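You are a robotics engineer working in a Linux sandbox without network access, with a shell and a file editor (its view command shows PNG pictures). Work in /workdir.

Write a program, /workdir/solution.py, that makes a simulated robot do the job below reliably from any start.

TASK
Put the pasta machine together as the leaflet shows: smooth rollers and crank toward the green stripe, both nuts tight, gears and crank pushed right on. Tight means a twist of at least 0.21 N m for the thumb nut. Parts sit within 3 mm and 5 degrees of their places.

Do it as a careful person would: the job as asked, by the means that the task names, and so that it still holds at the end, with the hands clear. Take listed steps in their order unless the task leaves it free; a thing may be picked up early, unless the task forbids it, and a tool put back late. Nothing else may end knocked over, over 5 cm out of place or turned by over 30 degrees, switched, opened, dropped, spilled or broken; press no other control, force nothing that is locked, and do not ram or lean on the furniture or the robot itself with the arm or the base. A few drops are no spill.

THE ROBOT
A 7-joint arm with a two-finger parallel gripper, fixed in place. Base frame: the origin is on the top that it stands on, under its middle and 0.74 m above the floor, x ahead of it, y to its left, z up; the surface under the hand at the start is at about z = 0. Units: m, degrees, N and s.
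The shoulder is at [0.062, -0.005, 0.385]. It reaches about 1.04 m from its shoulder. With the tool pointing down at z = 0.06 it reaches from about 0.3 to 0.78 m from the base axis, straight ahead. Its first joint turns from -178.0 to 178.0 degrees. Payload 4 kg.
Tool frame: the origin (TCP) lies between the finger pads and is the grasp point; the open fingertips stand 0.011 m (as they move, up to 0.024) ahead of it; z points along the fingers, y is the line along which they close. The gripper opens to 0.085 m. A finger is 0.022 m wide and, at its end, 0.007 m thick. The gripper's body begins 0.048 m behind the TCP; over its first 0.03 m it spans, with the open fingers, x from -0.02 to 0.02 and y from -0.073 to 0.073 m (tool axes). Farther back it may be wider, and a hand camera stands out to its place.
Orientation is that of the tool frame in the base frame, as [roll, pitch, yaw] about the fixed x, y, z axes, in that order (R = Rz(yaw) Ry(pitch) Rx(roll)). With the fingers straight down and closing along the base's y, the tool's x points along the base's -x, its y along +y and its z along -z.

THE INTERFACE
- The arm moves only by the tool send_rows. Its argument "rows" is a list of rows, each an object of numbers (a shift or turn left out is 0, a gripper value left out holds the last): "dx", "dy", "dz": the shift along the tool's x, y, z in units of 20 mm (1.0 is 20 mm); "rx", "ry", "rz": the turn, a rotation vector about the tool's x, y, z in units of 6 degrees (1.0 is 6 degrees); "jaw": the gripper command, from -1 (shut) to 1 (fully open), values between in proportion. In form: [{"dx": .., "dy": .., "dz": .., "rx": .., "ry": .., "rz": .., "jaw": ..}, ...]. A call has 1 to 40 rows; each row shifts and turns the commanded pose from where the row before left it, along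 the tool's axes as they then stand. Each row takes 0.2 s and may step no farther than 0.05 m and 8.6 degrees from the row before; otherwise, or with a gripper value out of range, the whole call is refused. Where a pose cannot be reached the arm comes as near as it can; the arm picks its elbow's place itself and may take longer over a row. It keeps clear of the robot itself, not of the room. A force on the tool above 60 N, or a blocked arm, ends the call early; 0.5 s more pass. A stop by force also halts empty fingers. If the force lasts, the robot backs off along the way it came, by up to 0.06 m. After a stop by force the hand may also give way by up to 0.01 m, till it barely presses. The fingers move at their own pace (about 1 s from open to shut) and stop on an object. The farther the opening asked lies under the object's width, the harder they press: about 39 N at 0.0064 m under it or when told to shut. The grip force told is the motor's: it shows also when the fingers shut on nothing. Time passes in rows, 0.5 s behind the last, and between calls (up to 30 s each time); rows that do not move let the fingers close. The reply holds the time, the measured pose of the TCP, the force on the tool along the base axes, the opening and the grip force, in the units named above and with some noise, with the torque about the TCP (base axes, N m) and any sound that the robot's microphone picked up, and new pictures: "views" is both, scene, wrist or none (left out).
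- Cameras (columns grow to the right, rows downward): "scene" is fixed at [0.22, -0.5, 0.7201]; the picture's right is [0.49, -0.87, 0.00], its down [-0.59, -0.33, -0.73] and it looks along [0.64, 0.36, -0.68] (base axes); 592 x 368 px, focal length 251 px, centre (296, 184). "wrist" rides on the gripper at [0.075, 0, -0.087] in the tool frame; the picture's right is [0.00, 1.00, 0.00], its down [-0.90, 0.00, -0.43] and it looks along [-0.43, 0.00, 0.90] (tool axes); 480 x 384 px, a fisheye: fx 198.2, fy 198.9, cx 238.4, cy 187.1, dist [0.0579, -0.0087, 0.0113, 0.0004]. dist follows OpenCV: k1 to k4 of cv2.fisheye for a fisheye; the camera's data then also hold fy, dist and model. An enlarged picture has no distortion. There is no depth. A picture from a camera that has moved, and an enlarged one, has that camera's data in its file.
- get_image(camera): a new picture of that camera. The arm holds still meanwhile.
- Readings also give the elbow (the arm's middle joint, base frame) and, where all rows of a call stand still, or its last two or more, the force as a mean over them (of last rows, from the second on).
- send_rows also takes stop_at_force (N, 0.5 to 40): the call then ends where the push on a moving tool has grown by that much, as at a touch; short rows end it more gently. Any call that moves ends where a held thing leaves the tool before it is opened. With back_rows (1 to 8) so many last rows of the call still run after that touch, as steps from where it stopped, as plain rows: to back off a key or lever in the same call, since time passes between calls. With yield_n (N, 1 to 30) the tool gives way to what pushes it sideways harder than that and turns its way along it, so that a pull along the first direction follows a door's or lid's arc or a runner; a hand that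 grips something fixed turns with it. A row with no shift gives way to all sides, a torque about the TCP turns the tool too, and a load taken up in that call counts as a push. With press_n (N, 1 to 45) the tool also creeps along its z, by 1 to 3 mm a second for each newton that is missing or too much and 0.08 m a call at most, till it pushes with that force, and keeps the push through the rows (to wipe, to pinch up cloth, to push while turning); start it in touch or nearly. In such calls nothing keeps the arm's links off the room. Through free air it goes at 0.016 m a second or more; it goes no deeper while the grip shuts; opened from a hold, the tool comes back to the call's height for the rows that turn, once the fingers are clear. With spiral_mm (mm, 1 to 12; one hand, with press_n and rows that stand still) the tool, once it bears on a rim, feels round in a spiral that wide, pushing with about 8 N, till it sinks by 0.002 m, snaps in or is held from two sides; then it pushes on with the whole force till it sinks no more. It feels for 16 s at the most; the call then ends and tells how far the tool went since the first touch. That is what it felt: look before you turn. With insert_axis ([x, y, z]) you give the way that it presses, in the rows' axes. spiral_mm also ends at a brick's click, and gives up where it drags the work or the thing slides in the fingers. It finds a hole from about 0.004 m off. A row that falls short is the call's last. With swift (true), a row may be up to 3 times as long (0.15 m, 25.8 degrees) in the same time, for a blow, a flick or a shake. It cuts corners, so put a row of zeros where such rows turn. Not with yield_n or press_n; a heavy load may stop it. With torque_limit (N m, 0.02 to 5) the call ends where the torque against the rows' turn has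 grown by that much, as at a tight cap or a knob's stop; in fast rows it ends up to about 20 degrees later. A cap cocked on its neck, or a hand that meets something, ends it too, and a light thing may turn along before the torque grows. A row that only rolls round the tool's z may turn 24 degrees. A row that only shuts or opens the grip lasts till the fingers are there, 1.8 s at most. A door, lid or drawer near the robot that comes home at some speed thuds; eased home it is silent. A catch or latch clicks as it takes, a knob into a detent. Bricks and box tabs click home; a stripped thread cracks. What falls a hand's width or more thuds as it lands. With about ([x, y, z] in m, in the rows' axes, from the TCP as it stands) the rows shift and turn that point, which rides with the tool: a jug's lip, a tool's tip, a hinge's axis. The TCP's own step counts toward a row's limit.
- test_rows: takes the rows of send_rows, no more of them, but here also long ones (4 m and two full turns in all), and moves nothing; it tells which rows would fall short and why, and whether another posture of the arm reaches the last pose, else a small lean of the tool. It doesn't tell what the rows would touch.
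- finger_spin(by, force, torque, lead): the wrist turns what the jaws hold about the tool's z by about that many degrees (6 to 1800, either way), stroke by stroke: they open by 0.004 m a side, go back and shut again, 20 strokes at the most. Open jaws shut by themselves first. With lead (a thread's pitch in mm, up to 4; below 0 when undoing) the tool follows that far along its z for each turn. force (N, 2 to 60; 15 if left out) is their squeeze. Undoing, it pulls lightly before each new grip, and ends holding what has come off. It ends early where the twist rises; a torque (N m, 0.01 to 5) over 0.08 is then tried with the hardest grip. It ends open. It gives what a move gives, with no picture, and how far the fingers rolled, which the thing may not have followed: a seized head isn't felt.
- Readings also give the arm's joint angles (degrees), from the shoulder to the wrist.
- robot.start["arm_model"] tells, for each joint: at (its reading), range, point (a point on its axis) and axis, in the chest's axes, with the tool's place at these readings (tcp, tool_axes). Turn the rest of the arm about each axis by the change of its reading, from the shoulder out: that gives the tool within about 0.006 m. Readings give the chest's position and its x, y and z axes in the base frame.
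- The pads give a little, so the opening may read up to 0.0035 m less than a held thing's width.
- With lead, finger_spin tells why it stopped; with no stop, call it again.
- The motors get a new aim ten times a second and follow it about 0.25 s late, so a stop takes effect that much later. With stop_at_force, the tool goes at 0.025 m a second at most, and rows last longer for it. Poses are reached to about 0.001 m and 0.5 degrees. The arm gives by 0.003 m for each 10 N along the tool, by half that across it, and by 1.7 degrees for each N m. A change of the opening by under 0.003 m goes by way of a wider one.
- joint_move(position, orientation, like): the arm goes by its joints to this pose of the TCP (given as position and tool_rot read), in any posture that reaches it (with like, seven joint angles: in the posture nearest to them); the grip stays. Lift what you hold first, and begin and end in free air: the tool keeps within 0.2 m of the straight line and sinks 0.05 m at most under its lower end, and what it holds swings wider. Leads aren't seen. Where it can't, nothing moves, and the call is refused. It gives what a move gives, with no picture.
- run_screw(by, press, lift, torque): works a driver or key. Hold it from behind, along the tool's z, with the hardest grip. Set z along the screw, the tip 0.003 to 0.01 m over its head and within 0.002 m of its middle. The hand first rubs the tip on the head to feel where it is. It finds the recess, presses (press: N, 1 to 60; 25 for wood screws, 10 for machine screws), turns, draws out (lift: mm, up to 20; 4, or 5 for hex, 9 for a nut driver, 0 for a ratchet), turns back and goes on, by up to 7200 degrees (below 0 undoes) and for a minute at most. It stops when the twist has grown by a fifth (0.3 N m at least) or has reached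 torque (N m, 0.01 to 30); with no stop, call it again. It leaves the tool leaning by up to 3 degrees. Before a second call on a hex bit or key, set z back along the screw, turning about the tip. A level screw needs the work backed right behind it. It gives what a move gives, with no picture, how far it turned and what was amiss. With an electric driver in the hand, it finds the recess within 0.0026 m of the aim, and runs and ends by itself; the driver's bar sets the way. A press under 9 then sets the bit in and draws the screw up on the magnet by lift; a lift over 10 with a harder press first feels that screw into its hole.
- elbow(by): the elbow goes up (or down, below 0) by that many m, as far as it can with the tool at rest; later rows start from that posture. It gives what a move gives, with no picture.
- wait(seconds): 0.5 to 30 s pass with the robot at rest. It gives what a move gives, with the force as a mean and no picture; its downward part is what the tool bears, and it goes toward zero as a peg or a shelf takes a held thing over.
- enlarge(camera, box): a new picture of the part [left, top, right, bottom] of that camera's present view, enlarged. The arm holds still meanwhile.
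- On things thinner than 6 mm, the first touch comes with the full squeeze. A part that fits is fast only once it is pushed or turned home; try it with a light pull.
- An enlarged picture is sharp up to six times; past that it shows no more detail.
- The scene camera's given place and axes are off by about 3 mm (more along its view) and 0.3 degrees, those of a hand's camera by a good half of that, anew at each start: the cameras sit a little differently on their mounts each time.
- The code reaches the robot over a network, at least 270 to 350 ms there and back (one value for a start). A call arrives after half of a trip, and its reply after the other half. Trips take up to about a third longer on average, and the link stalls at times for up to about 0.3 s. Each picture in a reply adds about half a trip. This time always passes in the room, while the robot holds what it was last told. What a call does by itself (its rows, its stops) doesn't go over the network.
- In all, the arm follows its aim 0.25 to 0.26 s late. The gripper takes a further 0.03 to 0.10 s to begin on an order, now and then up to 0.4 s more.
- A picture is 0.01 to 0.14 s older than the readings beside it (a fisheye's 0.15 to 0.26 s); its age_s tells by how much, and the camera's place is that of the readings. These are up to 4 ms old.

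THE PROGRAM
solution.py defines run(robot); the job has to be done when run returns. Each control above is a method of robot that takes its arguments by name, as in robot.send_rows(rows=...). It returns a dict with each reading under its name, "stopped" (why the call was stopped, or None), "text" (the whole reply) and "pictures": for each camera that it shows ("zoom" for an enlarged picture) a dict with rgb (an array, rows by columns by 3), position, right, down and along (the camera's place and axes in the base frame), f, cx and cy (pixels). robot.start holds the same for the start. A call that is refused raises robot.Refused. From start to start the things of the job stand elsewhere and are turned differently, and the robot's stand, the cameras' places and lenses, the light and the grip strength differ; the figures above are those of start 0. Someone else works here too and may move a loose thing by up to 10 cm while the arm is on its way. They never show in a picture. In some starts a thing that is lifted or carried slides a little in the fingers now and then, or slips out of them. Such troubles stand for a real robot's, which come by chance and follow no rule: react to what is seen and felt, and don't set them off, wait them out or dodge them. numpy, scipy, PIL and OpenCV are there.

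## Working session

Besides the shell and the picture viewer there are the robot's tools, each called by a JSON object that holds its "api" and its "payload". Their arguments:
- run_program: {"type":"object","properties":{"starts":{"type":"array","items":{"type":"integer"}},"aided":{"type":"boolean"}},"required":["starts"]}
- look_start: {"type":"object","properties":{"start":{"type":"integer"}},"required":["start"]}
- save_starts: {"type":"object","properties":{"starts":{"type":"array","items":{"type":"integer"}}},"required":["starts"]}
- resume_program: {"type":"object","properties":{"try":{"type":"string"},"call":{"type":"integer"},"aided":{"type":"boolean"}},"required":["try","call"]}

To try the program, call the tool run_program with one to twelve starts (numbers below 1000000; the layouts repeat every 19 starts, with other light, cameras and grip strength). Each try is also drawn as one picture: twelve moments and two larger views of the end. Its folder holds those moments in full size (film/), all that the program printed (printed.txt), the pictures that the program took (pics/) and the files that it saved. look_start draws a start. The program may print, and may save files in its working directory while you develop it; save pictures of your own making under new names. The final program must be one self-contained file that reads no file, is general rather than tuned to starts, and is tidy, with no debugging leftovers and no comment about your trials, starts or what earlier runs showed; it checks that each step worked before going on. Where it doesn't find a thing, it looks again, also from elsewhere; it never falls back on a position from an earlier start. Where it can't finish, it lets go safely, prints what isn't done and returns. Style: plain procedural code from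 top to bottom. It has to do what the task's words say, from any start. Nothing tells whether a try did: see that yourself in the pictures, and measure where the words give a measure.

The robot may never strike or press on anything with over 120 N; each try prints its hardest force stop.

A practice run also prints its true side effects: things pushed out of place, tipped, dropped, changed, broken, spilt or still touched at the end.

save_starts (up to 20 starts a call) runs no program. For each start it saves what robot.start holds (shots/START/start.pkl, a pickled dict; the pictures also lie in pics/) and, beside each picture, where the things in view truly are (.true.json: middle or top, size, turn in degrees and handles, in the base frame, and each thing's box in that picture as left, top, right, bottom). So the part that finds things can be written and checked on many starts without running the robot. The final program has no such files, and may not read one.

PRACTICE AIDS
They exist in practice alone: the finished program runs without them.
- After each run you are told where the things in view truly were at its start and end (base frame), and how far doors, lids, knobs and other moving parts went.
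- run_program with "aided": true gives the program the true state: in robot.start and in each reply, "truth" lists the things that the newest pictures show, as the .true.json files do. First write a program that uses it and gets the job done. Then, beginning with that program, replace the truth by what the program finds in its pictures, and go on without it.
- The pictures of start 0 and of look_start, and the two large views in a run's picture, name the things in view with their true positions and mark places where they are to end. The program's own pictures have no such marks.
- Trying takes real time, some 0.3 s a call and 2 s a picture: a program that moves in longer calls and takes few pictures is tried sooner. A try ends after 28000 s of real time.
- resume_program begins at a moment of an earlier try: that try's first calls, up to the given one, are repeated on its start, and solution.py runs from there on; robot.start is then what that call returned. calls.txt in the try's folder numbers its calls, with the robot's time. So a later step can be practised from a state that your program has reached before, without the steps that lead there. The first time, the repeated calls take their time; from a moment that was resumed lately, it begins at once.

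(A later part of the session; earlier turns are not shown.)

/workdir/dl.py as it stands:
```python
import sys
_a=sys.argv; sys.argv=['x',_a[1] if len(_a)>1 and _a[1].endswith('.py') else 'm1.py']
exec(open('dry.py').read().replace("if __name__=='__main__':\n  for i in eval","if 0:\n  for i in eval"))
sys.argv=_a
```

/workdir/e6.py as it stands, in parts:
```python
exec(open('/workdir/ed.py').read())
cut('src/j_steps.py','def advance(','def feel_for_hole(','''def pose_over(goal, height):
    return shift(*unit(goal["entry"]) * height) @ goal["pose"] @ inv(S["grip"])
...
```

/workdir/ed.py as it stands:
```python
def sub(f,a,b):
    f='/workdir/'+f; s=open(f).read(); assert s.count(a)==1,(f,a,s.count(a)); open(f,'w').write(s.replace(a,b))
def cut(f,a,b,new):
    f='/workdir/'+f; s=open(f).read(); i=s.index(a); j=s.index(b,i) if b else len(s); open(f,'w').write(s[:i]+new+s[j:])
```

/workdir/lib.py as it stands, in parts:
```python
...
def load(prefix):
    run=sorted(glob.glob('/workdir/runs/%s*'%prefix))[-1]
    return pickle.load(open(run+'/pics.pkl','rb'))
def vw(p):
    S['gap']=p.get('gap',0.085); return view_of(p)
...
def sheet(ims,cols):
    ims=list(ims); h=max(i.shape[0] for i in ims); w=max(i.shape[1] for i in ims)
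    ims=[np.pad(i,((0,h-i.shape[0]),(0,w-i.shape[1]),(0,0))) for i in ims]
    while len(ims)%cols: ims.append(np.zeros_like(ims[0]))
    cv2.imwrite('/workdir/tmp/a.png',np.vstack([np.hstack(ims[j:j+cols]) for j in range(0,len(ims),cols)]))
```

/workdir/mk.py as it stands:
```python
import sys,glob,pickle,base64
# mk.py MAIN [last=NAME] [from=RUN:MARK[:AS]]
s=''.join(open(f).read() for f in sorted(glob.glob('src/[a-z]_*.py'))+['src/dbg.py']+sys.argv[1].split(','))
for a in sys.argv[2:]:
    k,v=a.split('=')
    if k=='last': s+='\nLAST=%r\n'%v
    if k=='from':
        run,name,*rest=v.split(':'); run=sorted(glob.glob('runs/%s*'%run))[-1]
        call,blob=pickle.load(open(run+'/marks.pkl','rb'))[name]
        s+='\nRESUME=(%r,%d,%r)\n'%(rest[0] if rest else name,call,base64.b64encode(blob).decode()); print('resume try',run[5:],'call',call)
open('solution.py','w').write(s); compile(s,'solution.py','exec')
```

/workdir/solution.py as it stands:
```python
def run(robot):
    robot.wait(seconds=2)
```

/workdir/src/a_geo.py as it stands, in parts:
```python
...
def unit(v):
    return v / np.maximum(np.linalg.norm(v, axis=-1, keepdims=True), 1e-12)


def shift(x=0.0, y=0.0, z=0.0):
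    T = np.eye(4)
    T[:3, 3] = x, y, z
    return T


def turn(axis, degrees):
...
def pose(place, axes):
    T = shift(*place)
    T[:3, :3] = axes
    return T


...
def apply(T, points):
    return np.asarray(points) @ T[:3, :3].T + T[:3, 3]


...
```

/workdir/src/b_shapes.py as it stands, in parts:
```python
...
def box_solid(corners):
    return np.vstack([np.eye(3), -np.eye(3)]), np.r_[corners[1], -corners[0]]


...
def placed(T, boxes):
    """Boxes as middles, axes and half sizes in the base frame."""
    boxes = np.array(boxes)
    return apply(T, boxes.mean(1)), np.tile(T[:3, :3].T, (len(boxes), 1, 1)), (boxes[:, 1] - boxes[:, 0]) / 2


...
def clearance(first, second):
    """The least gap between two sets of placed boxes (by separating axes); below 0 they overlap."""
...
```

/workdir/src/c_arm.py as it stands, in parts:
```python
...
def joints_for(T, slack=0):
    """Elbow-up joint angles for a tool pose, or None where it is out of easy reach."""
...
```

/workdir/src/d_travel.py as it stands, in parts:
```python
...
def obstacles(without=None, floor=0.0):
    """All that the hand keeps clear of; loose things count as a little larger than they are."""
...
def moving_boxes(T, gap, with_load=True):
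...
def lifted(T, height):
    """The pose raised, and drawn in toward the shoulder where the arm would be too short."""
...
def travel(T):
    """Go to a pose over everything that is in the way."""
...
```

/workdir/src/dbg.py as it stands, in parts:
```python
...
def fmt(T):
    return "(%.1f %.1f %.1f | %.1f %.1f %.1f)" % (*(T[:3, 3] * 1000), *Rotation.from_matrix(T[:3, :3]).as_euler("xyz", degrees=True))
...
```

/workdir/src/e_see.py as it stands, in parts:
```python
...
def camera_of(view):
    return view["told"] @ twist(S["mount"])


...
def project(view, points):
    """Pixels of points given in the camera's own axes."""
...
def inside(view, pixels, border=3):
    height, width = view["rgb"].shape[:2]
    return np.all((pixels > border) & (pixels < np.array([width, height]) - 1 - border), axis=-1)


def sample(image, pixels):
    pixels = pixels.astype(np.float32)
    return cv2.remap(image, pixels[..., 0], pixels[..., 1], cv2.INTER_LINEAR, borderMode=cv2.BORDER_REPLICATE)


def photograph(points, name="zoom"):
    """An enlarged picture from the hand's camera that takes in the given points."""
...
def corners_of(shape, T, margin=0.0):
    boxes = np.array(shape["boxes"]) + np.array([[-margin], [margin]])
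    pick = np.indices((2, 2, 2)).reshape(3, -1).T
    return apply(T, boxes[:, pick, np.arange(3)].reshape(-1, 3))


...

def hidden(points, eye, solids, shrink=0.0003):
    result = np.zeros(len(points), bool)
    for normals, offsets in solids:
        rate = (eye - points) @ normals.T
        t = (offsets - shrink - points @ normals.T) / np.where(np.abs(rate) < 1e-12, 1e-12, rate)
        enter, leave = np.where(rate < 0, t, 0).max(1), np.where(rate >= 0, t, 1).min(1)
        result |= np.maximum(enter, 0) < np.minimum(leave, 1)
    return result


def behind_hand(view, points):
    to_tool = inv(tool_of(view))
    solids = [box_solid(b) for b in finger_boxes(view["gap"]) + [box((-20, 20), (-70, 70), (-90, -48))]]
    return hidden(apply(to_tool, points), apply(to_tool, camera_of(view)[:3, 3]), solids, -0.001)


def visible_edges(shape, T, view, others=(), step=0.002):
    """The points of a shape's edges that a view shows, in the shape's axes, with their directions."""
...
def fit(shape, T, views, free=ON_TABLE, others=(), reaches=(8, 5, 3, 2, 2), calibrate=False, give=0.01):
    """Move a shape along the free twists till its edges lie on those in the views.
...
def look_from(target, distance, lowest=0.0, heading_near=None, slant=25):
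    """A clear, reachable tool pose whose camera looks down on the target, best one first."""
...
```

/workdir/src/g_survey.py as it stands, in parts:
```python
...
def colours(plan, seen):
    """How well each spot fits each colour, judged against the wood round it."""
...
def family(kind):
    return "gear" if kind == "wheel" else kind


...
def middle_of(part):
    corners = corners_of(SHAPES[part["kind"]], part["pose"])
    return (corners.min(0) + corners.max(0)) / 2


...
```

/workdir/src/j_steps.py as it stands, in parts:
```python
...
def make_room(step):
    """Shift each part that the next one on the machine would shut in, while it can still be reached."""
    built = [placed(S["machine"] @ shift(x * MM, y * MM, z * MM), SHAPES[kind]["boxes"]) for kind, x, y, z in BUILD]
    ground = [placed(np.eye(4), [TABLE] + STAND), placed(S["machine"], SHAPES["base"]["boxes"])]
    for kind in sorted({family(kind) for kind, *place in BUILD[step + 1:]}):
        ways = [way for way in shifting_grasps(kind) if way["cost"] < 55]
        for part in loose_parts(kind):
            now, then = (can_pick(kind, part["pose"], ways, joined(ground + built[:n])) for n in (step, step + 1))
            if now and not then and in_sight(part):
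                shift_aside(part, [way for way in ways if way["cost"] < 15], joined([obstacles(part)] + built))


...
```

```bash
cd /workdir && (python3 dry.py m1.py "[13]" 1 -v > tmp/d0.txt 2>&1 & python3 dry.py m1.py "[4]" 1 -v > tmp/d1.txt 2>&1; wait); grep -E "^plan|^stage|TROUBLE" tmp/d0.txt | cut -c1-160 | head -24; echo; grep -E "^plan nut|^stage|TROUBLE" tmp/d1.txt | cut -c1-160; cat draw.py st.py
```

```text
plan frame (-174.0 46.0 0.0 | 0.0 0.0 2.0) ('(0.0 0.0 124.6 | 0.0 -0.0 90.0)', '(-80.0 0.0 10.0 | 0.0 0.0 0.0)')
plan frame (179.0 33.0 0.0 | 0.0 0.0 2.0) ('(-0.0 -4.1 126.9 | 0.0 -20.0 90.0)', '(80.0 0.0 10.0 | 0.0 0.0 0.0)')
plan chute (-356.0 143.0 0.0 | 0.0 0.0 123.0) ('(-14.6 0.0 73.2 | 0.0 -10.0 0.0)', '(0.0 0.0 10.0 | 0.0 0.0 0.0)')
stage tie ('(-0.0 0.0 26.2 | 0.0 -0.0 0.0)', '(-20.0 -160.0 0.0 | 0.0 0.0 30.0)')
plan smooth (-266.0 -135.0 0.0 | 0.0 0.0 2.0) ('(-0.0 0.0 30.3 | 0.0 -0.0 0.0)', '(0.0 -47.0 103.0 | 0.0 0.0 0.0)')
plan smooth (-303.0 -196.0 0.0 | 0.0 0.0 4.0) ('(3.3 0.0 30.4 | 0.0 10.0 0.0)', '(0.0 -31.8 114.1 | -55.0 0.0 0.0)')
plan grooved (260.0 -130.0 0.0 | 0.0 0.0 2.0) ('(-6.7 0.0 29.8 | 0.0 -20.0 0.0)', '(0.0 22.0 103.0 | 0.0 0.0 0.0)')
plan grooved (317.0 -191.0 0.0 | 0.0 0.0 0.0) ('(-0.0 -3.2 32.0 | 9.0 0.0 -0.0)', '(0.0 40.1 111.2 | 35.0 0.0 180.0)')
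plan bar (-51.0 148.0 0.0 | 0.0 0.0 -67.0) None
stage bar None
plan bar (-257.0 -35.0 0.0 | 0.0 0.0 -4.0) ('(-0.0 -0.0 39.4 | 0.0 -0.0 90.0)', '(-80.0 0.0 120.5 | 0.0 0.0 0.0)')
plan bar (-51.0 148.0 0.0 | 0.0 0.0 -67.0) None
stage bar None
stage nut ('(-0.0 -0.0 27.0 | 0.0 -0.0 18.0)', '(-140.0 -140.0 0.0 | 0.0 0.0 0.0)')
plan bar (-51.0 148.0 0.0 | 0.0 0.0 -67.0) None
stage bar None
stage nut ('(-2.1 -1.5 27.2 | 0.0 -10.0 36.0)', '(200.0 -160.0 0.0 | 0.0 0.0 0.0)')
plan bar (-51.0 148.0 0.0 | 0.0 0.0 -67.0) None
stage bar None
plan tie (-20.0 -160.0 0.0 | 0.0 0.0 30.0) ('(-0.0 0.0 26.2 | 0.0 -0.0 0.0)', '(0.0 0.0 143.0 | 0.0 0.0 0.0)')
plan nut (-140.0 -140.0 0.0 | 0.0 0.0 0.0) ('(-0.0 0.0 27.0 | 0.0 -0.0 0.0)', '(-80.0 0.0 153.0 | 0.0 0.0 0.0)')
plan nut (200.0 -160.0 0.0 | 0.0 0.0 0.0) None
stage nut ('(-2.6 0.0 27.2 | 0.0 -10.0 0.0)', '(0.0 -140.0 0.0 | 0.0 0.0 0.0)')
plan nut (0.0 -140.0 0.0 | 0.0 0.0 0.0) ('(-0.0 0.0 27.0 | 0.0 -0.0 0.0)', '(80.0 0.0 153.0 | 0.0 0.0 0.0)')

plan nut (-72.0 -120.8 0.0 | 0.0 0.0 -9.0) None
stage nut ('(2.1 -1.5 27.2 | 0.0 10.0 -36.0)', '(180.0 -120.0 0.0 | 0.0 0.0 0.0)')
plan nut (28.1 -105.2 0.0 | 0.0 0.0 -2.6) None
stage nut ('(-0.0 -2.6 27.2 | 0.0 -10.0 90.0)', '(280.0 -160.0 0.0 | 0.0 0.0 0.0)')
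plan nut (180.0 -120.0 0.0 | 0.0 0.0 0.0) ('(-0.0 0.0 27.0 | 0.0 -0.0 0.0)', '(-80.0 0.0 153.0 | 0.0 0.0 0.0)')
plan nut (280.0 -160.0 0.0 | 0.0 0.0 0.0) ('(-0.0 0.0 27.0 | 0.0 -0.0 0.0)', '(80.0 0.0 153.0 | 0.0 0.0 0.0)')
import sys
ids=eval(sys.argv[1]); sys.argv=['x','m1.py']
exec(open('dry.py').read().split("if __name__")[0] if 0 else open('dry.py').read().replace("if __name__=='__main__':\n  for i in eval","if 0:\n  for i in eval"))
COL={'frame':(0,0,220),'chute':(150,150,150),'smooth':(220,220,120),'grooved':(0,180,220),'bar':(30,30,30),'tie':(220,0,220),'nut':(0,140,255),'gear':(0,160,0),'crank':(255,0,0),'base':(80,80,80),'leaflet':(200,200,200)}
def pic(i,k=0.36):
    im=np.full((int(720*k),int(1240*k),3),255,np.uint8); Mi=inv(S['machine'])
    def px(p): p=apply(Mi,p); return np.round(np.c_[(p[:,0]*1000+620)*k,(440-p[:,1]*1000)*k]).astype(np.int32)
    for p in S['parts']:
        for b in SHAPES[p['kind']]['boxes'][:1 if p['kind']=='leaflet' else None]:
            cv2.fillConvexPoly(im,cv2.convexHull(px(corners_of({'boxes':[b]},p['pose']))),COL[p['kind']])
    for b in STAND: cv2.polylines(im,[cv2.convexHull(px(corners_of({'boxes':[b]},np.eye(4))))],True,(0,0,0))
    for r in (0.25,0.7): cv2.circle(im,tuple(int(v) for v in px(SHOULDER[None])[0]),int(r*1000*k),(180,180,255))
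    cv2.putText(im,str(i),(5,15),0,0.6,(0,0,0),2); im[-1]=0; im[:,-1]=0
    return im
ims=[]
for i in ids: layout(i); ims.append(pic(i))
sheet(ims,4)
# exec this: state(run, mark) loads S from a run's marks, with the fake robot
exec(open('dl.py').read())
from collections import Counter
def state(run,name):
    run=sorted(glob.glob('runs/%s*'%run))[-1]
    S.clear(); S.update(pickle.loads(pickle.load(open(run+'/marks.pkl','rb'))[name][1])); S['robot']=Fake(); S['robot'].T=S['tool']; S['robot'].gap=S['gap']; S.setdefault('table',S['machine'])
def why(kind,place,way,world):
    T=place@way['pose']
    way_in=[T,T@shift(z=-0.015),T@shift(z=-0.035),T@shift(z=-BACK),shift(z=0.025)@T]
    for U in way_in:
        if joints_for(U) is None:
            q=joints_for(U,90)
            return 'ik' if q is None else 'j'+''.join(str(k+1) for k in range(7) if not JOINT_LOW[k]<q[k]<JOINT_HIGH[k])
    for U in way_in:
        mb=moving_boxes(U,way['width']+OPEN,False)
        if clearance(mb,world)<0.001:
            for j in range(len(world[0])):
                for i in range(len(mb[0])):
                    if clearance(tuple(a[i:i+1] for a in mb),tuple(a[j:j+1] for a in world))<0.001: return 'h%d-w%d@%s'%(i,j,np.round(apply(inv(S['machine']),world[0][j])*1000).astype(int))
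    return 'ok' if room_to_pick(kind,place,way,world)>=0.001 else 'own'
def why_put(goal,hold,world):
    T = goal["pose"] @ hold.get("lying", np.eye(4)) @ hold["pose"]
    way = [shift(*(goal["entry"] * k)) @ T for k in (1, 0.5, 0.15, 0)] + [shift(*move) @ T for move in goal.get("onward", [])[::3]]
    way+=[way[-1] @ shift(z=-0.02), way[-1] @ shift(z=-0.04)]
    for U in way:
        if joints_for(U) is None:
            q=joints_for(U,90)
            return 'ik' if q is None else 'j'+''.join(str(k+1) for k in range(7) if not JOINT_LOW[k]<q[k]<JOINT_HIGH[k])
    for U in way:
        mb=moving_boxes(U,hold['width']+0.006,False)
        if clearance(mb,world)<0.001:
            for j in range(len(world[0])):
                for i in range(len(mb[0])):
                    if clearance(tuple(a[i:i+1] for a in mb),tuple(a[j:j+1] for a in world))<0.001: return 'h%d-w%d@%s'%(i,j,np.round(apply(inv(S['machine']),world[0][j])*1000).astype(int))
    return 'ok'
```

```bash
cd /workdir && python3 - <<'EOF'
exec(open('/workdir/ed.py').read())
sub('src/j_steps.py','''    ground = [placed(np.eye(4), [TABLE] + STAND), placed(S["machine"], SHAPES["base"]["boxes"])]
''','''    ground = [placed(np.eye(4), [TABLE] + STAND)]
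    ground += [placed(part["pose"], SHAPES[part["kind"]]["boxes"]) for part in S["parts"] if part["kind"] in ("base", "leaflet")]
''')
EOF
cat x3.py lib.py t16.py
```

```text
class Done(Exception): pass
TN = {"frame": "side frame", "bar": "bearing bar", "chute": "pasta chute", "smooth": "smooth roller", "grooved": "grooved roller",
      "gear": "roller gear", "wheel": "roller gear", "tie": "tie bar", "crank": "roller crank", "nut": "thumb nut"}
HOW = {}


def insert(goal, *a):
    part, frac, tumble = S["held"], HOW["frac"], HOW["tumble"]
    if tumble:
        travel(lifted(S["tool"], 0.1))
        for axis, sign in ((X, 1), (X, -1), (Y, 1), (Y, -1)):
            U = S["tool"] @ turn(axis, sign * tumble)
            if joints_for(U) is not None and clearance(moving_boxes(U, S["gap"]), obstacles()) > 0.01:
                follow([U]); break
        set_gap(S["width"] + 0.03)
    else:
        path = route(S["tool"], entry_of(goal), S["gap"])
        rows = []
        for P, Q in zip([S["tool"]] + path[:-1], path):
            rows += rows_between(P, Q, 0.035, 7.5)
        k = min(int(frac * len(rows)), len(rows) - 1)
        rows = rows[:k + 3] + [{"dz": 0.0}] * 6
        k += 3 * (frac >= 1)
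        rows[k] = dict(rows[k], jaw=float((S["width"] + 0.012) / 0.0425 - 1))
        for i in range(0, len(rows), 40): send(rows[i:i + 40])
    kind = part["kind"]
    where = apply(S["tool"] @ S["grip"], corners_of(SHAPES[kind], np.eye(4)).mean(0))
    S["held"] = None
    S["parts"] = [p for p in S["parts"] if p is not part]
    follow([lifted(S["tool"], 0.08)])
    set_gap(0.085)
    S["robot"].wait(seconds=3)
    reply = note(S["robot"].send_rows(rows=[{"dz": 0.0}], views="both"))
    same = [t for t in reply.get("truth") or [] if t["name"] == TN[kind]]
    known = [middle_of(p) for p in S["parts"] if family(p["kind"]) == family(kind)]
    new = [t for t in same if all(np.linalg.norm(np.array(t["centre"])[:2] - m[:2]) > (0.03 if kind == "crank" else 0.012) for m in known)]
    spot = np.array(new[0]["centre"]) if new else where * [1, 1, 0]
    keep("scene_" + kind, reply["pictures"]["scene"], truth=new, where=where, spot=spot)
    log("DROP", kind, frac, tumble, np.round(apply(inv(S["machine"]), where) * 1000), "->", np.round(apply(inv(S["machine"]), spot) * 1000), [(t["yaw"], t["tilt"], t["foot_top_z"]) for t in new])
    if spot[2] > -0.05:
        views_round(spot + np.random.uniform(-0.03, 0.03, 3) * [1, 1, 0], 0.15)
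    if new:
        corners = corners_of(SHAPES[kind], np.eye(4))
        T = flat(*spot[:2], new[0]["yaw"] + 90 * (kind in ("smooth", "grooved")) - 90 * (kind == "crank"), spot[2]) @ shift(*-(corners.min(0) + corners.max(0)) / 2)
        S["parts"].append({"kind": kind, "pose": T, "fitted": True, "rough": True})
    raise Done


def drops(plan):
    def step():
        for k, frac, tumble in plan:
            HOW.update(frac=frac, tumble=tumble)
            try:
                fit_part(*BUILD[k])
            except Done:
                pass
            except Trouble as e:
                log("trouble", k, e)
                if S["held"]: let_go(0.02)
    return step
STEPS += [("e1", drops([(2, 0.5, 0), (3, 0.4, 0), (5, 0.6, 0), (0, 0.55, 0), (1, 0.85, 0), (7, 0.5, 0), (8, 0, 60), (9, 0.5, 0), (10, 0.5, 0), (11, 0, 55), (16, 0.5, 0)])), ("stop", final),
          ("e2", drops([(3, 1.0, 0), (4, 0.8, 0), (5, 0.88, 0), (6, 0.75, 0)])), ("stop2", final),
          ("e3", drops([(7, 0.85, 0), (8, 1.0, 0), (9, 0.85, 0), (10, 0.9, 0), (11, 1.0, 0), (12, 1.0, 0), (13, 1.0, 0), (14, 0.6, 0), (16, 1.0, 0)])), ("stop3", final)]
import glob,pickle,sys,time
for f in sorted(glob.glob('/workdir/src/[a-z]_*.py'))+['/workdir/src/dbg.py']:
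    exec(compile(open(f).read(),f,'exec'))
def log(*a): print(*a)
def load(prefix):
    run=sorted(glob.glob('/workdir/runs/%s*'%prefix))[-1]
    return pickle.load(open(run+'/pics.pkl','rb'))
def vw(p):
    S['gap']=p.get('gap',0.085); return view_of(p)
def overlay(v,items,sc=2,gain=1.3,crop=None):
    im=cv2.resize(np.clip(v['rgb'][:,:,::-1]*gain,0,255).astype(np.uint8),None,fx=sc,fy=sc,interpolation=cv2.INTER_CUBIC)
    for k,T in items:
        pts,d=visible_edges(SHAPES[k],T,v,step=0.003)
        for u in project(v,apply(inv(camera_of(v))@T,pts)):
            cv2.circle(im,(int(round((u[0]+.5)*sc-.5)),int(round((u[1]+.5)*sc-.5))),1,(0,255,0),-1)
    return im
def sheet(ims,cols):
    ims=list(ims); h=max(i.shape[0] for i in ims); w=max(i.shape[1] for i in ims)
    ims=[np.pad(i,((0,h-i.shape[0]),(0,w-i.shape[1]),(0,0))) for i in ims]
    while len(ims)%cols: ims.append(np.zeros_like(ims[0]))
    cv2.imwrite('/workdir/tmp/a.png',np.vstack([np.hstack(ims[j:j+cols]) for j in range(0,len(ims),cols)]))
exec(open('lib.py').read())
P=load(sys.argv[1]); S['mount']=P['info']['mount']; S['wood']=P['info']['wood']
TINTS = {"frame": "red", "chute": "grey", "smooth": "metal", "tie": "metal", "crank": "metal", "grooved": "brass", "nut": "brass", "bar": "dark", "gear": "ivory","wheel":"ivory"}
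ims=[];kind=None;n=0
for k,p in P.items():
    if '_scene_' in k: kind=k.split('_')[-1]; n=0
    if '_round' in k:
        n+=1
        if n>int(sys.argv[2]): continue
        rgb=cv2.resize(p['rgb'],(240,240),interpolation=cv2.INTER_AREA).astype(np.float32)
        c=colours(rgb,np.ones((240,240),bool))[TINTS[kind]]
        a=rgb[:,:,::-1].astype(np.uint8).copy(); cv2.putText(a,k+kind,(2,12),0,0.4,(0,255,255),1)
        ims.append(np.hstack([a,cv2.cvtColor((np.clip(c,0,1)*255).astype(np.uint8),cv2.COLOR_GRAY2BGR)]))
print(len(ims)); sheet(ims,int(sys.argv[2]))
```

```bash
cd /workdir && python3 mk.py m1.py,x3.py last=e3 from=019_start33:bar1:e3
```

```text
resume try 019_start33 call 238
```

{"api": "resume_program", "payload": {"try": "019_start33", "call": 238, "aided": true}}

```text
start 33: the program ran to its end; ended at 1588 s after 572 calls; force stops 0; side effects: none; picture: runs/022_start33/film.png
truly, at the start (base frame, m): side frame middle [0.627, -0.229, 0.062], turned 142.0 degrees; bearing bar middle [0.666, -0.28, 0.011], turned 133.0 degrees; side frame middle [0.403, -0.01, 0.062], turned 127.0 degrees; bearing bar middle [0.375, 0.066, 0.011], turned 126.0 degrees; pasta chute middle [0.8, -0.368, 0.031], turned -81.0 degrees; smooth roller middle [0.901, -0.197, 0.012], turned 45.0 degrees; roller gear middle [0.739, -0.093, 0.007], turned 129.0 degrees; smooth roller middle [0.832, -0.211, 0.012], turned 45.0 degrees; roller gear middle [0.706, -0.037, 0.007], turned -107.0 degrees; grooved roller middle [0.469, 0.274, 0.012], turned 52.0 degrees; roller gear middle [0.679, 0.021, 0.007], turned 172.0 degrees; grooved roller middle [0.42, 0.212, 0.012], turned 46.0 degrees; roller gear middle [0.614, 0.079, 0.007], turned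 -124.0 degrees; tie bar middle [0.629, -0.026, 0.005], turned 136.0 degrees; roller crank middle [0.269, 0.133, 0.01], turned 171.0 degrees; thumb nut middle [0.726, -0.175, 0.007], turned 138.0 degrees
truly, at the end (base frame, m): side frame middle [0.597, -0.151, 0.072], turned 135.0 degrees; bearing bar middle [0.611, -0.165, 0.13], turned 136.0 degrees; side frame middle [0.484, -0.038, 0.072], turned 135.0 degrees; bearing bar middle [0.375, 0.12, 0.011], turned -67.0 degrees; pasta chute middle [0.54, -0.095, 0.041], turned 135.0 degrees; smooth roller middle [0.556, -0.078, 0.115], turned 45.0 degrees; roller gear middle [0.528, 0.144, 0.007], turned 128.0 degrees; smooth roller middle [0.575, -0.062, 0.115], turned 45.0 degrees; roller gear middle [0.431, 0.244, 0.007], turned -106.0 degrees; grooved roller middle [0.508, -0.128, 0.115], turned 45.0 degrees; roller gear middle [0.359, 0.314, 0.007], turned 171.0 degrees; grooved roller middle [0.525, -0.109, 0.115], turned -135.0 degrees; roller gear middle [0.599, 0.074, 0.007], turned -124.0 degrees; tie bar middle [0.543, -0.043, 0.137], turned 142.0 degrees; roller crank middle [0.47, 0.003, 0.029], turned -132.0 degrees; thumb nut middle [0.62, -0.155, 0.148], turned 142.0 degrees
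```

```bash
cd /workdir; grep -E "^DROP|^trouble|TROUBLE" runs/022_start33/log.txt | cut -c1-200; python3 - <<'EOF'
exec(open('lib.py').read())
P=load('022_start33')
ims=[];n=9
for k,p in P.items():
    if '_scene_' in k: kind=k; n=0
    if '_round' in k:
        n+=1
        if n==1:
            a=p['rgb'][:,:,::-1].copy(); cv2.putText(a,kind,(2,16),0,0.6,(0,255,255),1); ims.append(a)
sheet(ims,3)
EOF
```

```text
DROP bar 0.85 0 [-81.   0. 191.] -> [-99.  -1. 130.] [(136.0, 0, [0.119, 0.142])]
DROP bar 1.0 0 [ 82.   1. 189.] -> [270. -34.  11.] [(-67.0, 180, [0.0, 0.023])]
DROP tie 0.85 0 [  1.  -1. 203.] -> [ 36. -36. 137.] [(135.0, 3, [0.127, 0.147])]
DROP nut 0.9 0 [-80.  -3. 188.] -> [-98. -14. 148.] [(142.0, 0, [0.141, 0.155])]
DROP nut 1.0 0 [ 80.   1. 189.] -> [80.  1.  0.] []
trouble 12 it could not be taken
trouble 13 it could not be taken
trouble 14 it could not be taken
DROP crank 1.0 0 [149. -11. 115.] -> [120. -19.  29.] [(-132.0, 18, [-0.022, 0.08])]
```

View /workdir/tmp/a.png

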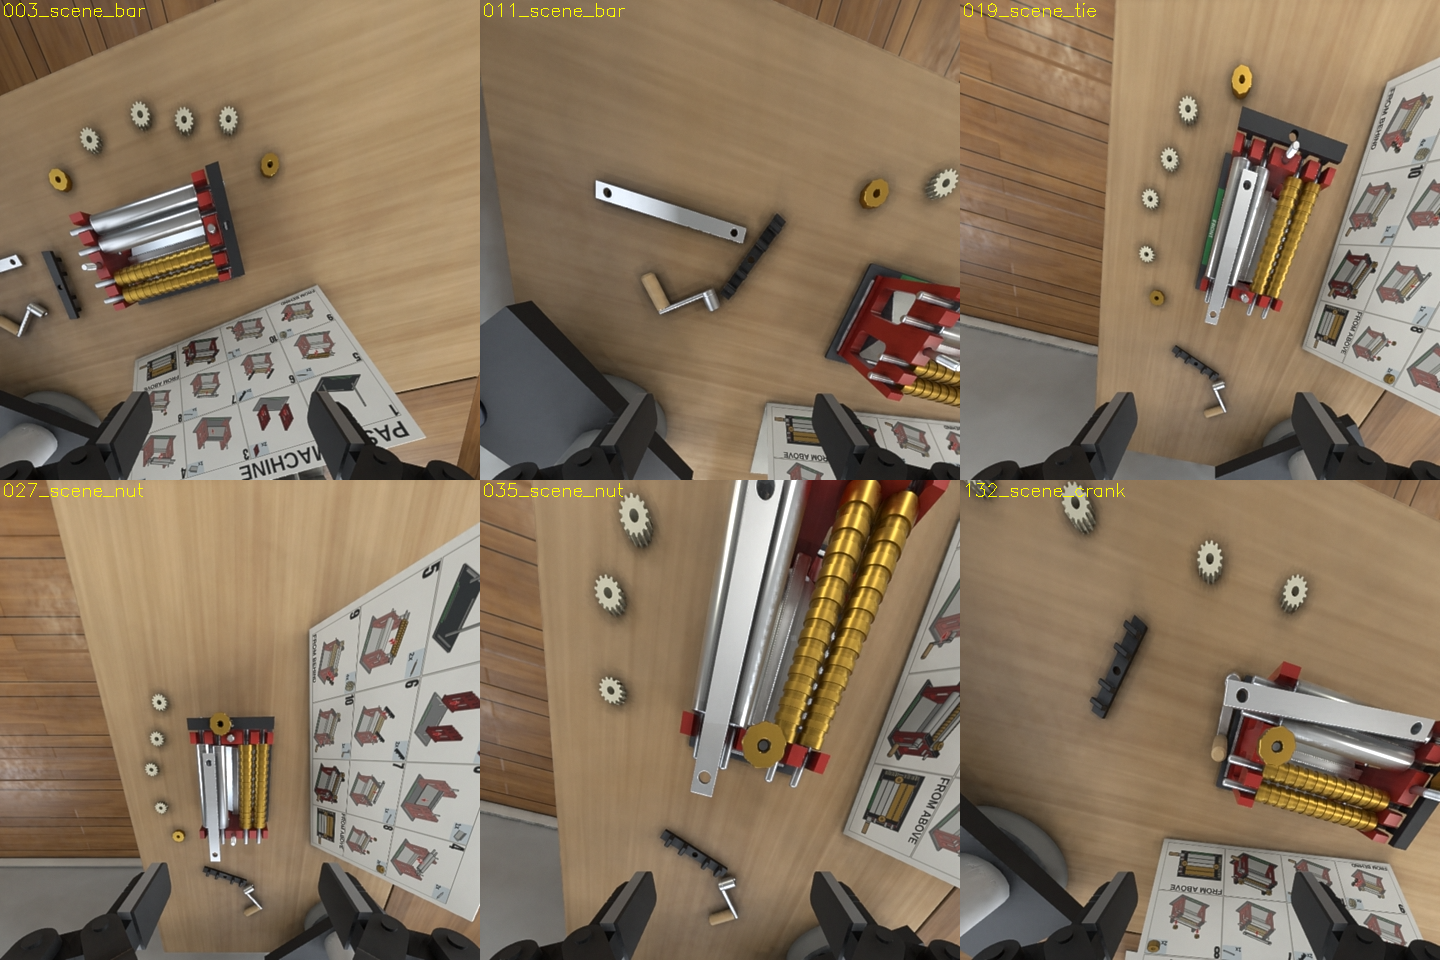

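```bash
cd /workdir && python3 - <<'EOF'
exec(open('/workdir/ed.py').read())
cut('src/e_see.py','def hidden(','def behind_hand(','''def first_hit(eye, rays, solids, shrink=0.0):
    """After how many lengths of each ray the nearest of the solids begins."""
    result = np.full(len(rays), np.inf)
    for normals, offsets in solids:
        rate = rays @ normals.T
        t = (offsets - shrink - normals @ eye) / np.where(np.abs(rate) < 1e-12, 1e-12, rate)
        enter, leave = np.maximum(np.where(rate < 0, t, 0).max(1), 0), np.where(rate >= 0, t, np.inf).min(1)
        result = np.where(enter < leave, np.minimum(result, enter), result)
    return result


def hidden(points, eye, solids, shrink=0.0003):
    return first_hit(eye, points - eye, solids, shrink) < 1


''')
EOF
cat > src/g_zstray.py <<'EOF'


# ---------------------------------------------------------------- finding a part that has fallen, however it lies
# Its colour in several views marks the cells of space that it may fill. Poses climb toward those cells,
# and the best of them are fitted to the edges.

VOXEL = 0.003
TINTS = {"frame": "red", "chute": "grey", "smooth": "metal", "grooved": "brass", "bar": "dark", "tie": "metal",
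         "nut": "brass", "gear": "ivory", "crank": "metal"}
TABLE_TOP = box((-590, 590), (-255, 380), (-30, 0))
QUARTERS = [turn(X, angle) for angle in (0, 90, 180, 270)] + [turn(Y, angle) for angle in (90, 180, 270)]


def views_round(spot, half):
    """Pictures of the space round a spot from above and from the sides that the hand can get to."""
    T = next(filter(lambda T: T is not None, (look_from(spot, far, 0.23) for far in (0.33, 0.38, 0.44))), None)
    views = []
    for move in [] if T is None else ((0, 0), (0, -0.17), (0.15, 0), (0, 0.17), (-0.1, 0)):
        for share in (1, 0.6):
            U = lifted(shift(*T[:2, :2] @ move * share) @ T, 0.001)
            if joints_for(U) is not None and clearance(moving_boxes(U, S["gap"]), obstacles()) > 0.022:
                travel(U)
                views.append(photograph(corners_of({"boxes": [np.array([[-half] * 3, [half] * 3]) * [1, 1, 0.4]]}, shift(*spot)), "round"))
                break
    return views


def signs_of(kind, view, known):
    """For every other pixel, how much speaks for (up to 1) or against a part of the kind, and how far off the known things are."""
    rgb = cv2.resize(view["rgb"], None, fx=0.5, fy=0.5, interpolation=cv2.INTER_AREA).astype(np.float32)
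    tint = np.clip(colours(rgb, np.ones(rgb.shape[:2], bool))[TINTS[kind]], 0, 1).ravel()
    pixels = np.indices(rgb.shape[:2])[::-1].reshape(2, -1).T * 2 + 0.5
    camera = camera_of(view)
    ends = apply(camera, unit(np.c_[(pixels - view["middle"]) / view["f"], np.ones(len(pixels))]))

    def depths(T, solids, grown):
        eye = apply(inv(T), camera[:3, 3])
        return first_hit(eye, apply(inv(T), ends) - eye, solids, -grown)

    doubtful = np.isinf(depths(S["table"], [box_solid(TABLE_TOP)], 0)) | np.isfinite(depths(np.eye(4), map(box_solid, STAND), 0.005))
    depth = np.where(behind_hand(view, ends), 0, 2.0)
    for part in known:
        shape = SHAPES[part["kind"]]
        if part["kind"] == "leaflet":
            doubtful |= np.isfinite(depths(part["pose"], map(box_solid, shape["boxes"]), 0.01))
            continue
        here = depths(part["pose"], shape["solids"], 0.0025)
        depth = np.minimum(depth, here)
        doubtful |= np.isfinite(here) & (np.mean(np.r_[tint[np.isfinite(here)], 0]) > 0.15)
    signs = np.minimum(2.5 * tint - 1, np.where(doubtful, 0, 1))
    return signs.reshape(rgb.shape[:2]).astype(np.float32), depth.reshape(rgb.shape[:2]).astype(np.float32)


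def within(points, shape, shrink):
    return np.any([np.all(points @ normals.T < offsets - shrink, axis=-1) for normals, offsets in shape["solids"]], axis=0)


def carve(kind, views, corner, size, known):
    """For each cell of a block of space, how likely a part of the kind fills it, and how high it is over what could bear it."""
    points = corner + VOXEL * np.moveaxis(np.indices(size), 0, -1)
    filled = np.zeros(size, np.float32)
    for view in views:
        signs, depth = signs_of(kind, view, known)
        local = apply(inv(camera_of(view)), points.reshape(size[0], -1, 3))
        pixels = project(view, local)
        seen = inside(view, pixels) & (np.linalg.norm(local, axis=2) < sample(depth, pixels / 2 - 0.25) + 0.003)
        filled += (sample(signs, pixels / 2 - 0.25) * seen).reshape(size) / len(views)
    solid = points[..., 2] < -0.001
    for part in known:
        if part["kind"] != "leaflet":
            corners = corners_of(SHAPES[part["kind"]], part["pose"])
            low, high = (np.clip((end - corner) / VOXEL, 0, size).astype(int) for end in (corners.min(0), corners.max(0) + VOXEL))
            block = tuple(map(slice, low, high))
            solid[block] |= within(apply(inv(part["pose"]), points[block]), SHAPES[part["kind"]], 0.001)
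    levels = np.arange(size[2])
    return np.where(solid, -2, filled), VOXEL * (levels - np.maximum.accumulate(maximum_filter(solid, (5, 5, 1)) * levels, axis=2))


def probes(kind):
    """Points spread through the coloured body of a part."""
    corners = corners_of(SHAPES[kind], np.eye(4))
    points = np.random.default_rng(0).uniform(corners.min(0), corners.max(0), (30000, 3))
    longest = {"grooved": 0.071, "crank": 0.028}.get(kind, 1)
    points = points[within(points, SHAPES[kind], 0.001) & (np.abs(points[:, 0]) < longest)]
    chosen, far = [], np.full(len(points), np.inf)
    for _ in range(90):
        chosen.append(points[far.argmax()])
        far = np.minimum(far, np.linalg.norm(points - chosen[-1], axis=1))
    return np.array(chosen)


def climb(kind, filled, height, corner):
    """The poses of a part that take in the likeliest cells, as (score, pose), best first and all unlike each other."""
    random = np.random.default_rng(0)
    points = probes(kind)
    middle = points.mean(0)
    points = (points - middle) / VOXEL
    length = np.linalg.norm(points, axis=1).max()
    blurred = gaussian_filter(filled, 1.2)
    odds = np.maximum(blurred, 0).ravel().astype(float) ** 3 + 1e-15
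    count = 3000
    lying = np.array(QUARTERS)[random.integers(len(QUARTERS), size=count), :3, :3]
    spins = (Rotation.from_rotvec(random.uniform(-np.pi, np.pi, (count, 1)) * Z + random.normal(0, 0.2, (count, 3))).as_matrix() @ lying)
    places = np.stack(np.unravel_index(random.choice(len(odds), count, p=odds / odds.sum()), filled.shape), 1)
    places = places - np.einsum("nij,nj->ni", spins, points[random.integers(len(points), size=count)])

    def score_of(grid, spins, places):
        cells = np.clip(np.rint(points @ spins.transpose(0, 2, 1) + places[:, None]).astype(int), 0, np.array(grid.shape) - 1)
        cells = np.ravel_multi_index(np.moveaxis(cells, 2, 0), grid.shape)
        return grid.ravel()[cells].mean(1) - 12 * np.maximum(height.ravel()[cells].min(1) - 0.007, 0)

    for grid, stride, kept in ((blurred, 4, 1000), (blurred, 2, 400), (filled, 1, 400), (filled, 0.5, 400)):
        scores = score_of(grid, spins, places)
        for _ in range(30):
            sizes = stride * random.uniform(size=(len(spins), 6)) ** 2 * random.choice([-2, 2], (len(spins), 6))
            turned = spins @ Rotation.from_rotvec(sizes[:, :3] / np.sqrt((points**2).sum(1)[:, None] - points**2).max(0)).as_matrix()
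            tried = score_of(grid, turned, places + sizes[:, 3:])
            better = tried > scores
            spins[better], places[better], scores[better] = turned[better], (places + sizes[:, 3:])[better], tried[better]
        best = np.argsort(-scores)[:kept]
        spins, places, scores = spins[best], places[best], scores[best]
    found = []
    for score, spin, place in zip(scores, spins, places):
        T = pose(corner + VOXEL * place, spin) @ shift(*-middle)
        if len(found) < 12 and score > 0.5 * scores[0] and all(unlike(kind, T, other) > 0.005 for _, other in found):
            found.append((score, T))
    return found, lambda T: score_of(filled, T[None, :3, :3], (apply(T, [middle]) - corner) / VOXEL)[0]


def unlike(kind, A, B):
    """How far a part is from one pose in another, not counting turns that leave it looking the same."""
    if kind in ("smooth", "grooved", "wheel"):
        marks = [(side * (0.007 if kind == "wheel" else 0.108), 0, 0.012) for side in (-1, 1)]
    elif kind in ("nut", "gear"):
        marks = [(0, 0, -0.007), (0, 0, 0.021)]
    else:
        marks = corners_of(SHAPES[kind], np.eye(4))
    return np.linalg.norm(apply(A, marks)[:, None] - apply(B, marks), axis=2).min(1).max()


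def find_fallen(kind, views, spot, known):
    """Search the views for a part near a spot; returns its likeliest pose and how well that is borne out."""
    corner = np.r_[spot[:2] - 0.2, -0.006]
    filled, height = carve(kind, views, corner, (134, 134, 74), known)
    found, score_of = climb(kind, filled, height, corner)
    shape = SHAPES[kind]
    corners = corners_of(shape, np.eye(4))
    middle = shift(*(corners.min(0) + corners.max(0)) / 2)
    results = []
    for score, T in found:
        T = fit(shape, T, views, np.eye(6), others_near(T, known), (6, 4, 3, 2), give=0.005)
        results.append((T[1] * max(score_of(T[0]), 0) ** 0.5, score, score_of(T[0]), T[1], T[0]))
    return sorted(results, key=lambda r: -r[0])


def others_near(T, known):
    return [part for part in known if np.linalg.norm(part["pose"][:2, 3] - T[:2, 3]) < 0.2]
EOF
cat > t17.py <<'EOF'
exec(open('lib.py').read())
def cases(run):
    P=load(run); out=[]
    for k,p in P.items():
        if '_scene_' in k: out.append({'name':run[:3]+':'+k,'kind':family(k.split('_')[-1]),'p':p,'pics':[],'info':P['info']})
        if '_round' in k: out[-1]['pics'].append(p)
    return [c for c in out if c['pics']]
def use(c):
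    S.update(mount=c['info']['mount'],wood=c['info']['wood'],machine=c['info']['machine'],table=c['info']['machine'],held=None)
    S['parts']=[dict(q) for q in c['pics'][0]['parts']]
    return [vw(p) for p in c['pics']]
def crop(v,kind,T,size=240,others=()):
    px=project(v,apply(inv(camera_of(v)),corners_of(SHAPES[kind],T))); m=(px.min(0)+px.max(0))/2; h=max((px.max(0)-px.min(0)).max()/2+12,30)
    k=size/2/h; im=cv2.warpAffine(v['rgb'][:,:,::-1],np.array([[k,0,size/2-k*m[0]],[0,k,size/2-k*m[1]]]),(size,size),flags=cv2.INTER_CUBIC)
    im=np.clip(im*1.3,0,255).astype(np.uint8)
    pts,d=visible_edges(SHAPES[kind],T,v,others,step=0.003)
    for u in project(v,apply(inv(camera_of(v))@T,pts)): cv2.circle(im,tuple(int(round(a)) for a in (u-m)*k+size/2),1,(0,255,0),-1)
    return im
if __name__=='__main__':
  ims=[]
  for run in sys.argv[1:]:
    solved=[]
    for c in cases(run):
        views=use(c); kind=c['kind']
        rough=[q for q in S['parts'] if q.get('rough')]
        S['parts']=[q for q in S['parts'] if not q.get('rough')]+solved
        t=time.time(); r=find_fallen(kind,views,c['p']['spot']+[0.05,-0.04,0],S['parts'])
        tr=c['p']['truth']
        print(c['name'],'%.1fs'%(time.time()-t),len(r),[(np.round(apply(inv(S['machine']),x['centre'])*1000),x['tilt']) for x in tr])
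        for x in r[:3]: print('    %.2f %.2f %.2f %.2f'%x[:4],np.round(apply(inv(S['machine']),middle_of({'kind':kind,'pose':x[4]}))*1000),fmt(inv(S['machine'])@x[4]))
        if r:
            solved.append({'kind':kind,'pose':r[0][4],'fitted':False})
            ims+=[crop(v,kind,r[0][4]) for v in views[1:4:2]]
  sheet(ims,6)
EOF
python3 t17.py 020_start33 022_start33
```

```text
020:004_scene_chute 6.4s 12 [(array([-274.,   34.,   42.]), 12)]
    0.35 0.79 0.70 0.41 [-266.   43.   62.] (-274.8 43.3 62.6 | -147.6 87.3 -147.9)
    0.34 0.80 0.64 0.42 [-266.   40.   61.] (-274.9 39.6 61.4 | 137.2 86.9 136.8)
    0.33 0.78 0.70 0.39 [-266.   37.   63.] (-274.8 37.0 63.1 | -111.8 83.9 -112.0)
020:012_scene_smooth 5.6s 12 [(array([-243., -110.,   12.]), 90)]
    0.71 0.90 0.90 0.75 [-243. -110.   10.] (-242.9 -116.6 0.7 | -35.5 -0.2 0.9)
    0.71 0.94 0.89 0.75 [-243. -110.   10.] (-243.0 -112.0 -1.3 | 11.4 0.2 -179.1)
    0.71 0.90 0.89 0.75 [-243. -110.   10.] (-242.9 -121.6 10.2 | -88.7 -0.2 0.9)
020:020_scene_grooved 5.4s 12 [(array([128., -86.,  12.]), 90)]
    0.73 0.83 0.89 0.78 [129. -86.  11.] (128.9 -95.5 4.1 | 56.2 -0.5 -177.9)
    0.73 0.87 0.89 0.77 [129. -86.  11.] (129.0 -95.1 3.6 | 52.8 -0.4 -177.9)
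    0.73 0.84 0.88 0.78 [129. -86.  11.] (128.9 -93.9 2.3 | 43.9 -0.3 -177.9)
020:028_scene_frame 7.5s 12 [(array([-109.,   18.,   62.]), 25)]
    0.63 0.52 0.54 0.86 [-112.   18.   61.] (-135.5 15.4 5.5 | 0.3 -24.7 -174.6)
    0.63 0.51 0.54 0.85 [-112.   18.   61.] (-135.5 15.4 5.5 | 0.3 -24.7 -174.6)
    0.63 0.52 0.54 0.85 [-112.   18.   61.] (-135.5 15.4 5.5 | 0.3 -24.7 -174.6)
020:036_scene_frame 7.6s 12 [(array([121., -64.,  31.]), 89)]
    0.60 0.56 0.56 0.81 [120. -64.  30.] (72.4 -24.6 30.0 | -56.3 88.9 -95.7)
    0.60 0.53 0.56 0.81 [120. -64.  30.] (72.4 -24.6 29.9 | -54.6 88.9 -94.1)
    0.60 0.55 0.56 0.81 [120. -64.  30.] (72.4 -24.6 29.9 | -55.7 88.9 -95.1)
020:092_scene_tie 5.8s 12 [(array([ -29., -125.,    5.]), 180)]
    0.60 0.94 0.88 0.64 [ -29. -124.   12.] (-29.6 -127.4 15.5 | 137.8 -0.1 165.5)
    0.50 0.94 0.75 0.58 [ -29. -125.    6.] (-27.8 -120.8 9.6 | -129.3 0.3 165.5)
    0.49 0.92 0.85 0.53 [ -29. -125.   11.] (-28.3 -120.7 7.8 | -52.3 -3.5 165.5)
020:100_scene_nut 5.0s 10 [(array([-209.,  -50.,   14.]), 90)]
    0.73 0.86 0.84 0.80 [-209.  -49.   13.] (-215.4 -49.8 12.3 | -78.4 59.1 -70.0)
    0.72 0.81 0.81 0.80 [-209.  -49.   13.] (-201.7 -47.3 13.8 | -100.3 -51.3 108.3)
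    0.72 0.89 0.83 0.79 [-209.  -49.   13.] (-215.4 -49.7 12.3 | -83.8 3.5 -79.6)
022:003_scene_bar 6.6s 12 [(array([-99.,  -1., 130.]), 0)]
    0.51 0.30 0.32 0.90 [-99.  -0. 130.] (-99.5 -0.3 118.5 | -0.2 -1.7 -179.3)
    0.51 0.31 0.32 0.89 [-99.  -0. 130.] (-99.5 -0.3 118.5 | -0.3 -1.7 -179.3)
    0.50 0.34 0.32 0.88 [-99.  -1. 130.] (-97.3 -0.4 118.6 | -0.1 3.9 -179.4)
022:011_scene_bar 5.9s 12 [(array([270., -34.,  11.]), 180)]
    0.63 0.58 0.61 0.80 [269. -34.  11.] (269.6 -33.6 22.3 | 179.6 0.1 -22.1)
    0.63 0.57 0.60 0.81 [269. -34.  11.] (269.5 -33.7 22.3 | 179.8 -0.1 -22.1)
    0.63 0.59 0.61 0.80 [269. -34.  11.] (269.5 -33.7 22.3 | 179.8 -0.0 -22.1)
022:019_scene_tie 6.3s 12 [(array([ 36., -36., 137.]), 3)]
    0.14 0.17 0.12 0.41 [105. -34. 103.] (104.3 -29.4 103.2 | -130.1 -84.4 -136.4)
    0.13 0.18 0.11 0.40 [107. -34.  94.] (107.5 -38.5 93.8 | 7.4 -86.7 -87.4)
    0.13 0.17 0.10 0.42 [105. -34.  93.] (104.5 -29.0 93.1 | -169.6 -86.8 -95.7)
022:027_scene_nut 5.3s 10 [(array([-98., -14., 148.]), 0)]
    0.03 0.03 0.00 0.66 [-98. -14. 155.] (-99.1 -9.1 150.0 | 2.3 -42.7 106.6)
    0.00 0.04 -0.04 0.50 [-97. -17. 156.] (-98.0 -9.8 155.6 | 88.1 -72.0 10.1)
    0.00 0.04 -0.01 0.49 [-97. -16. 156.] (-95.9 -10.3 152.7 | -24.2 -62.8 105.9)
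022:035_scene_nut 5.7s 12 []
    0.23 0.12 0.07 0.83 [ 80.   1. 167.] (80.2 0.5 173.9 | 179.9 0.3 -38.4)
    0.17 0.13 0.04 0.83 [ 80.   0. 167.] (80.2 0.5 174.0 | 179.8 -0.9 -164.2)
    0.13 0.13 0.05 0.57 [ 80.   1. 168.] (78.1 0.3 174.4 | -177.1 16.7 -162.3)
022:132_scene_crank 6.0s 12 [(array([120., -19.,  29.]), 18)]
    0.36 0.36 0.34 0.61 [118. -20.  -6.] (111.2 -56.1 32.4 | 157.6 86.0 158.8)
    0.22 0.35 0.30 0.40 [123. -65.  57.] (126.9 -33.3 14.6 | 85.3 -11.4 -83.5)
    0.18 0.37 0.32 0.33 [125. -65.  60.] (126.6 -34.8 16.2 | 85.8 -13.3 -79.7)
```

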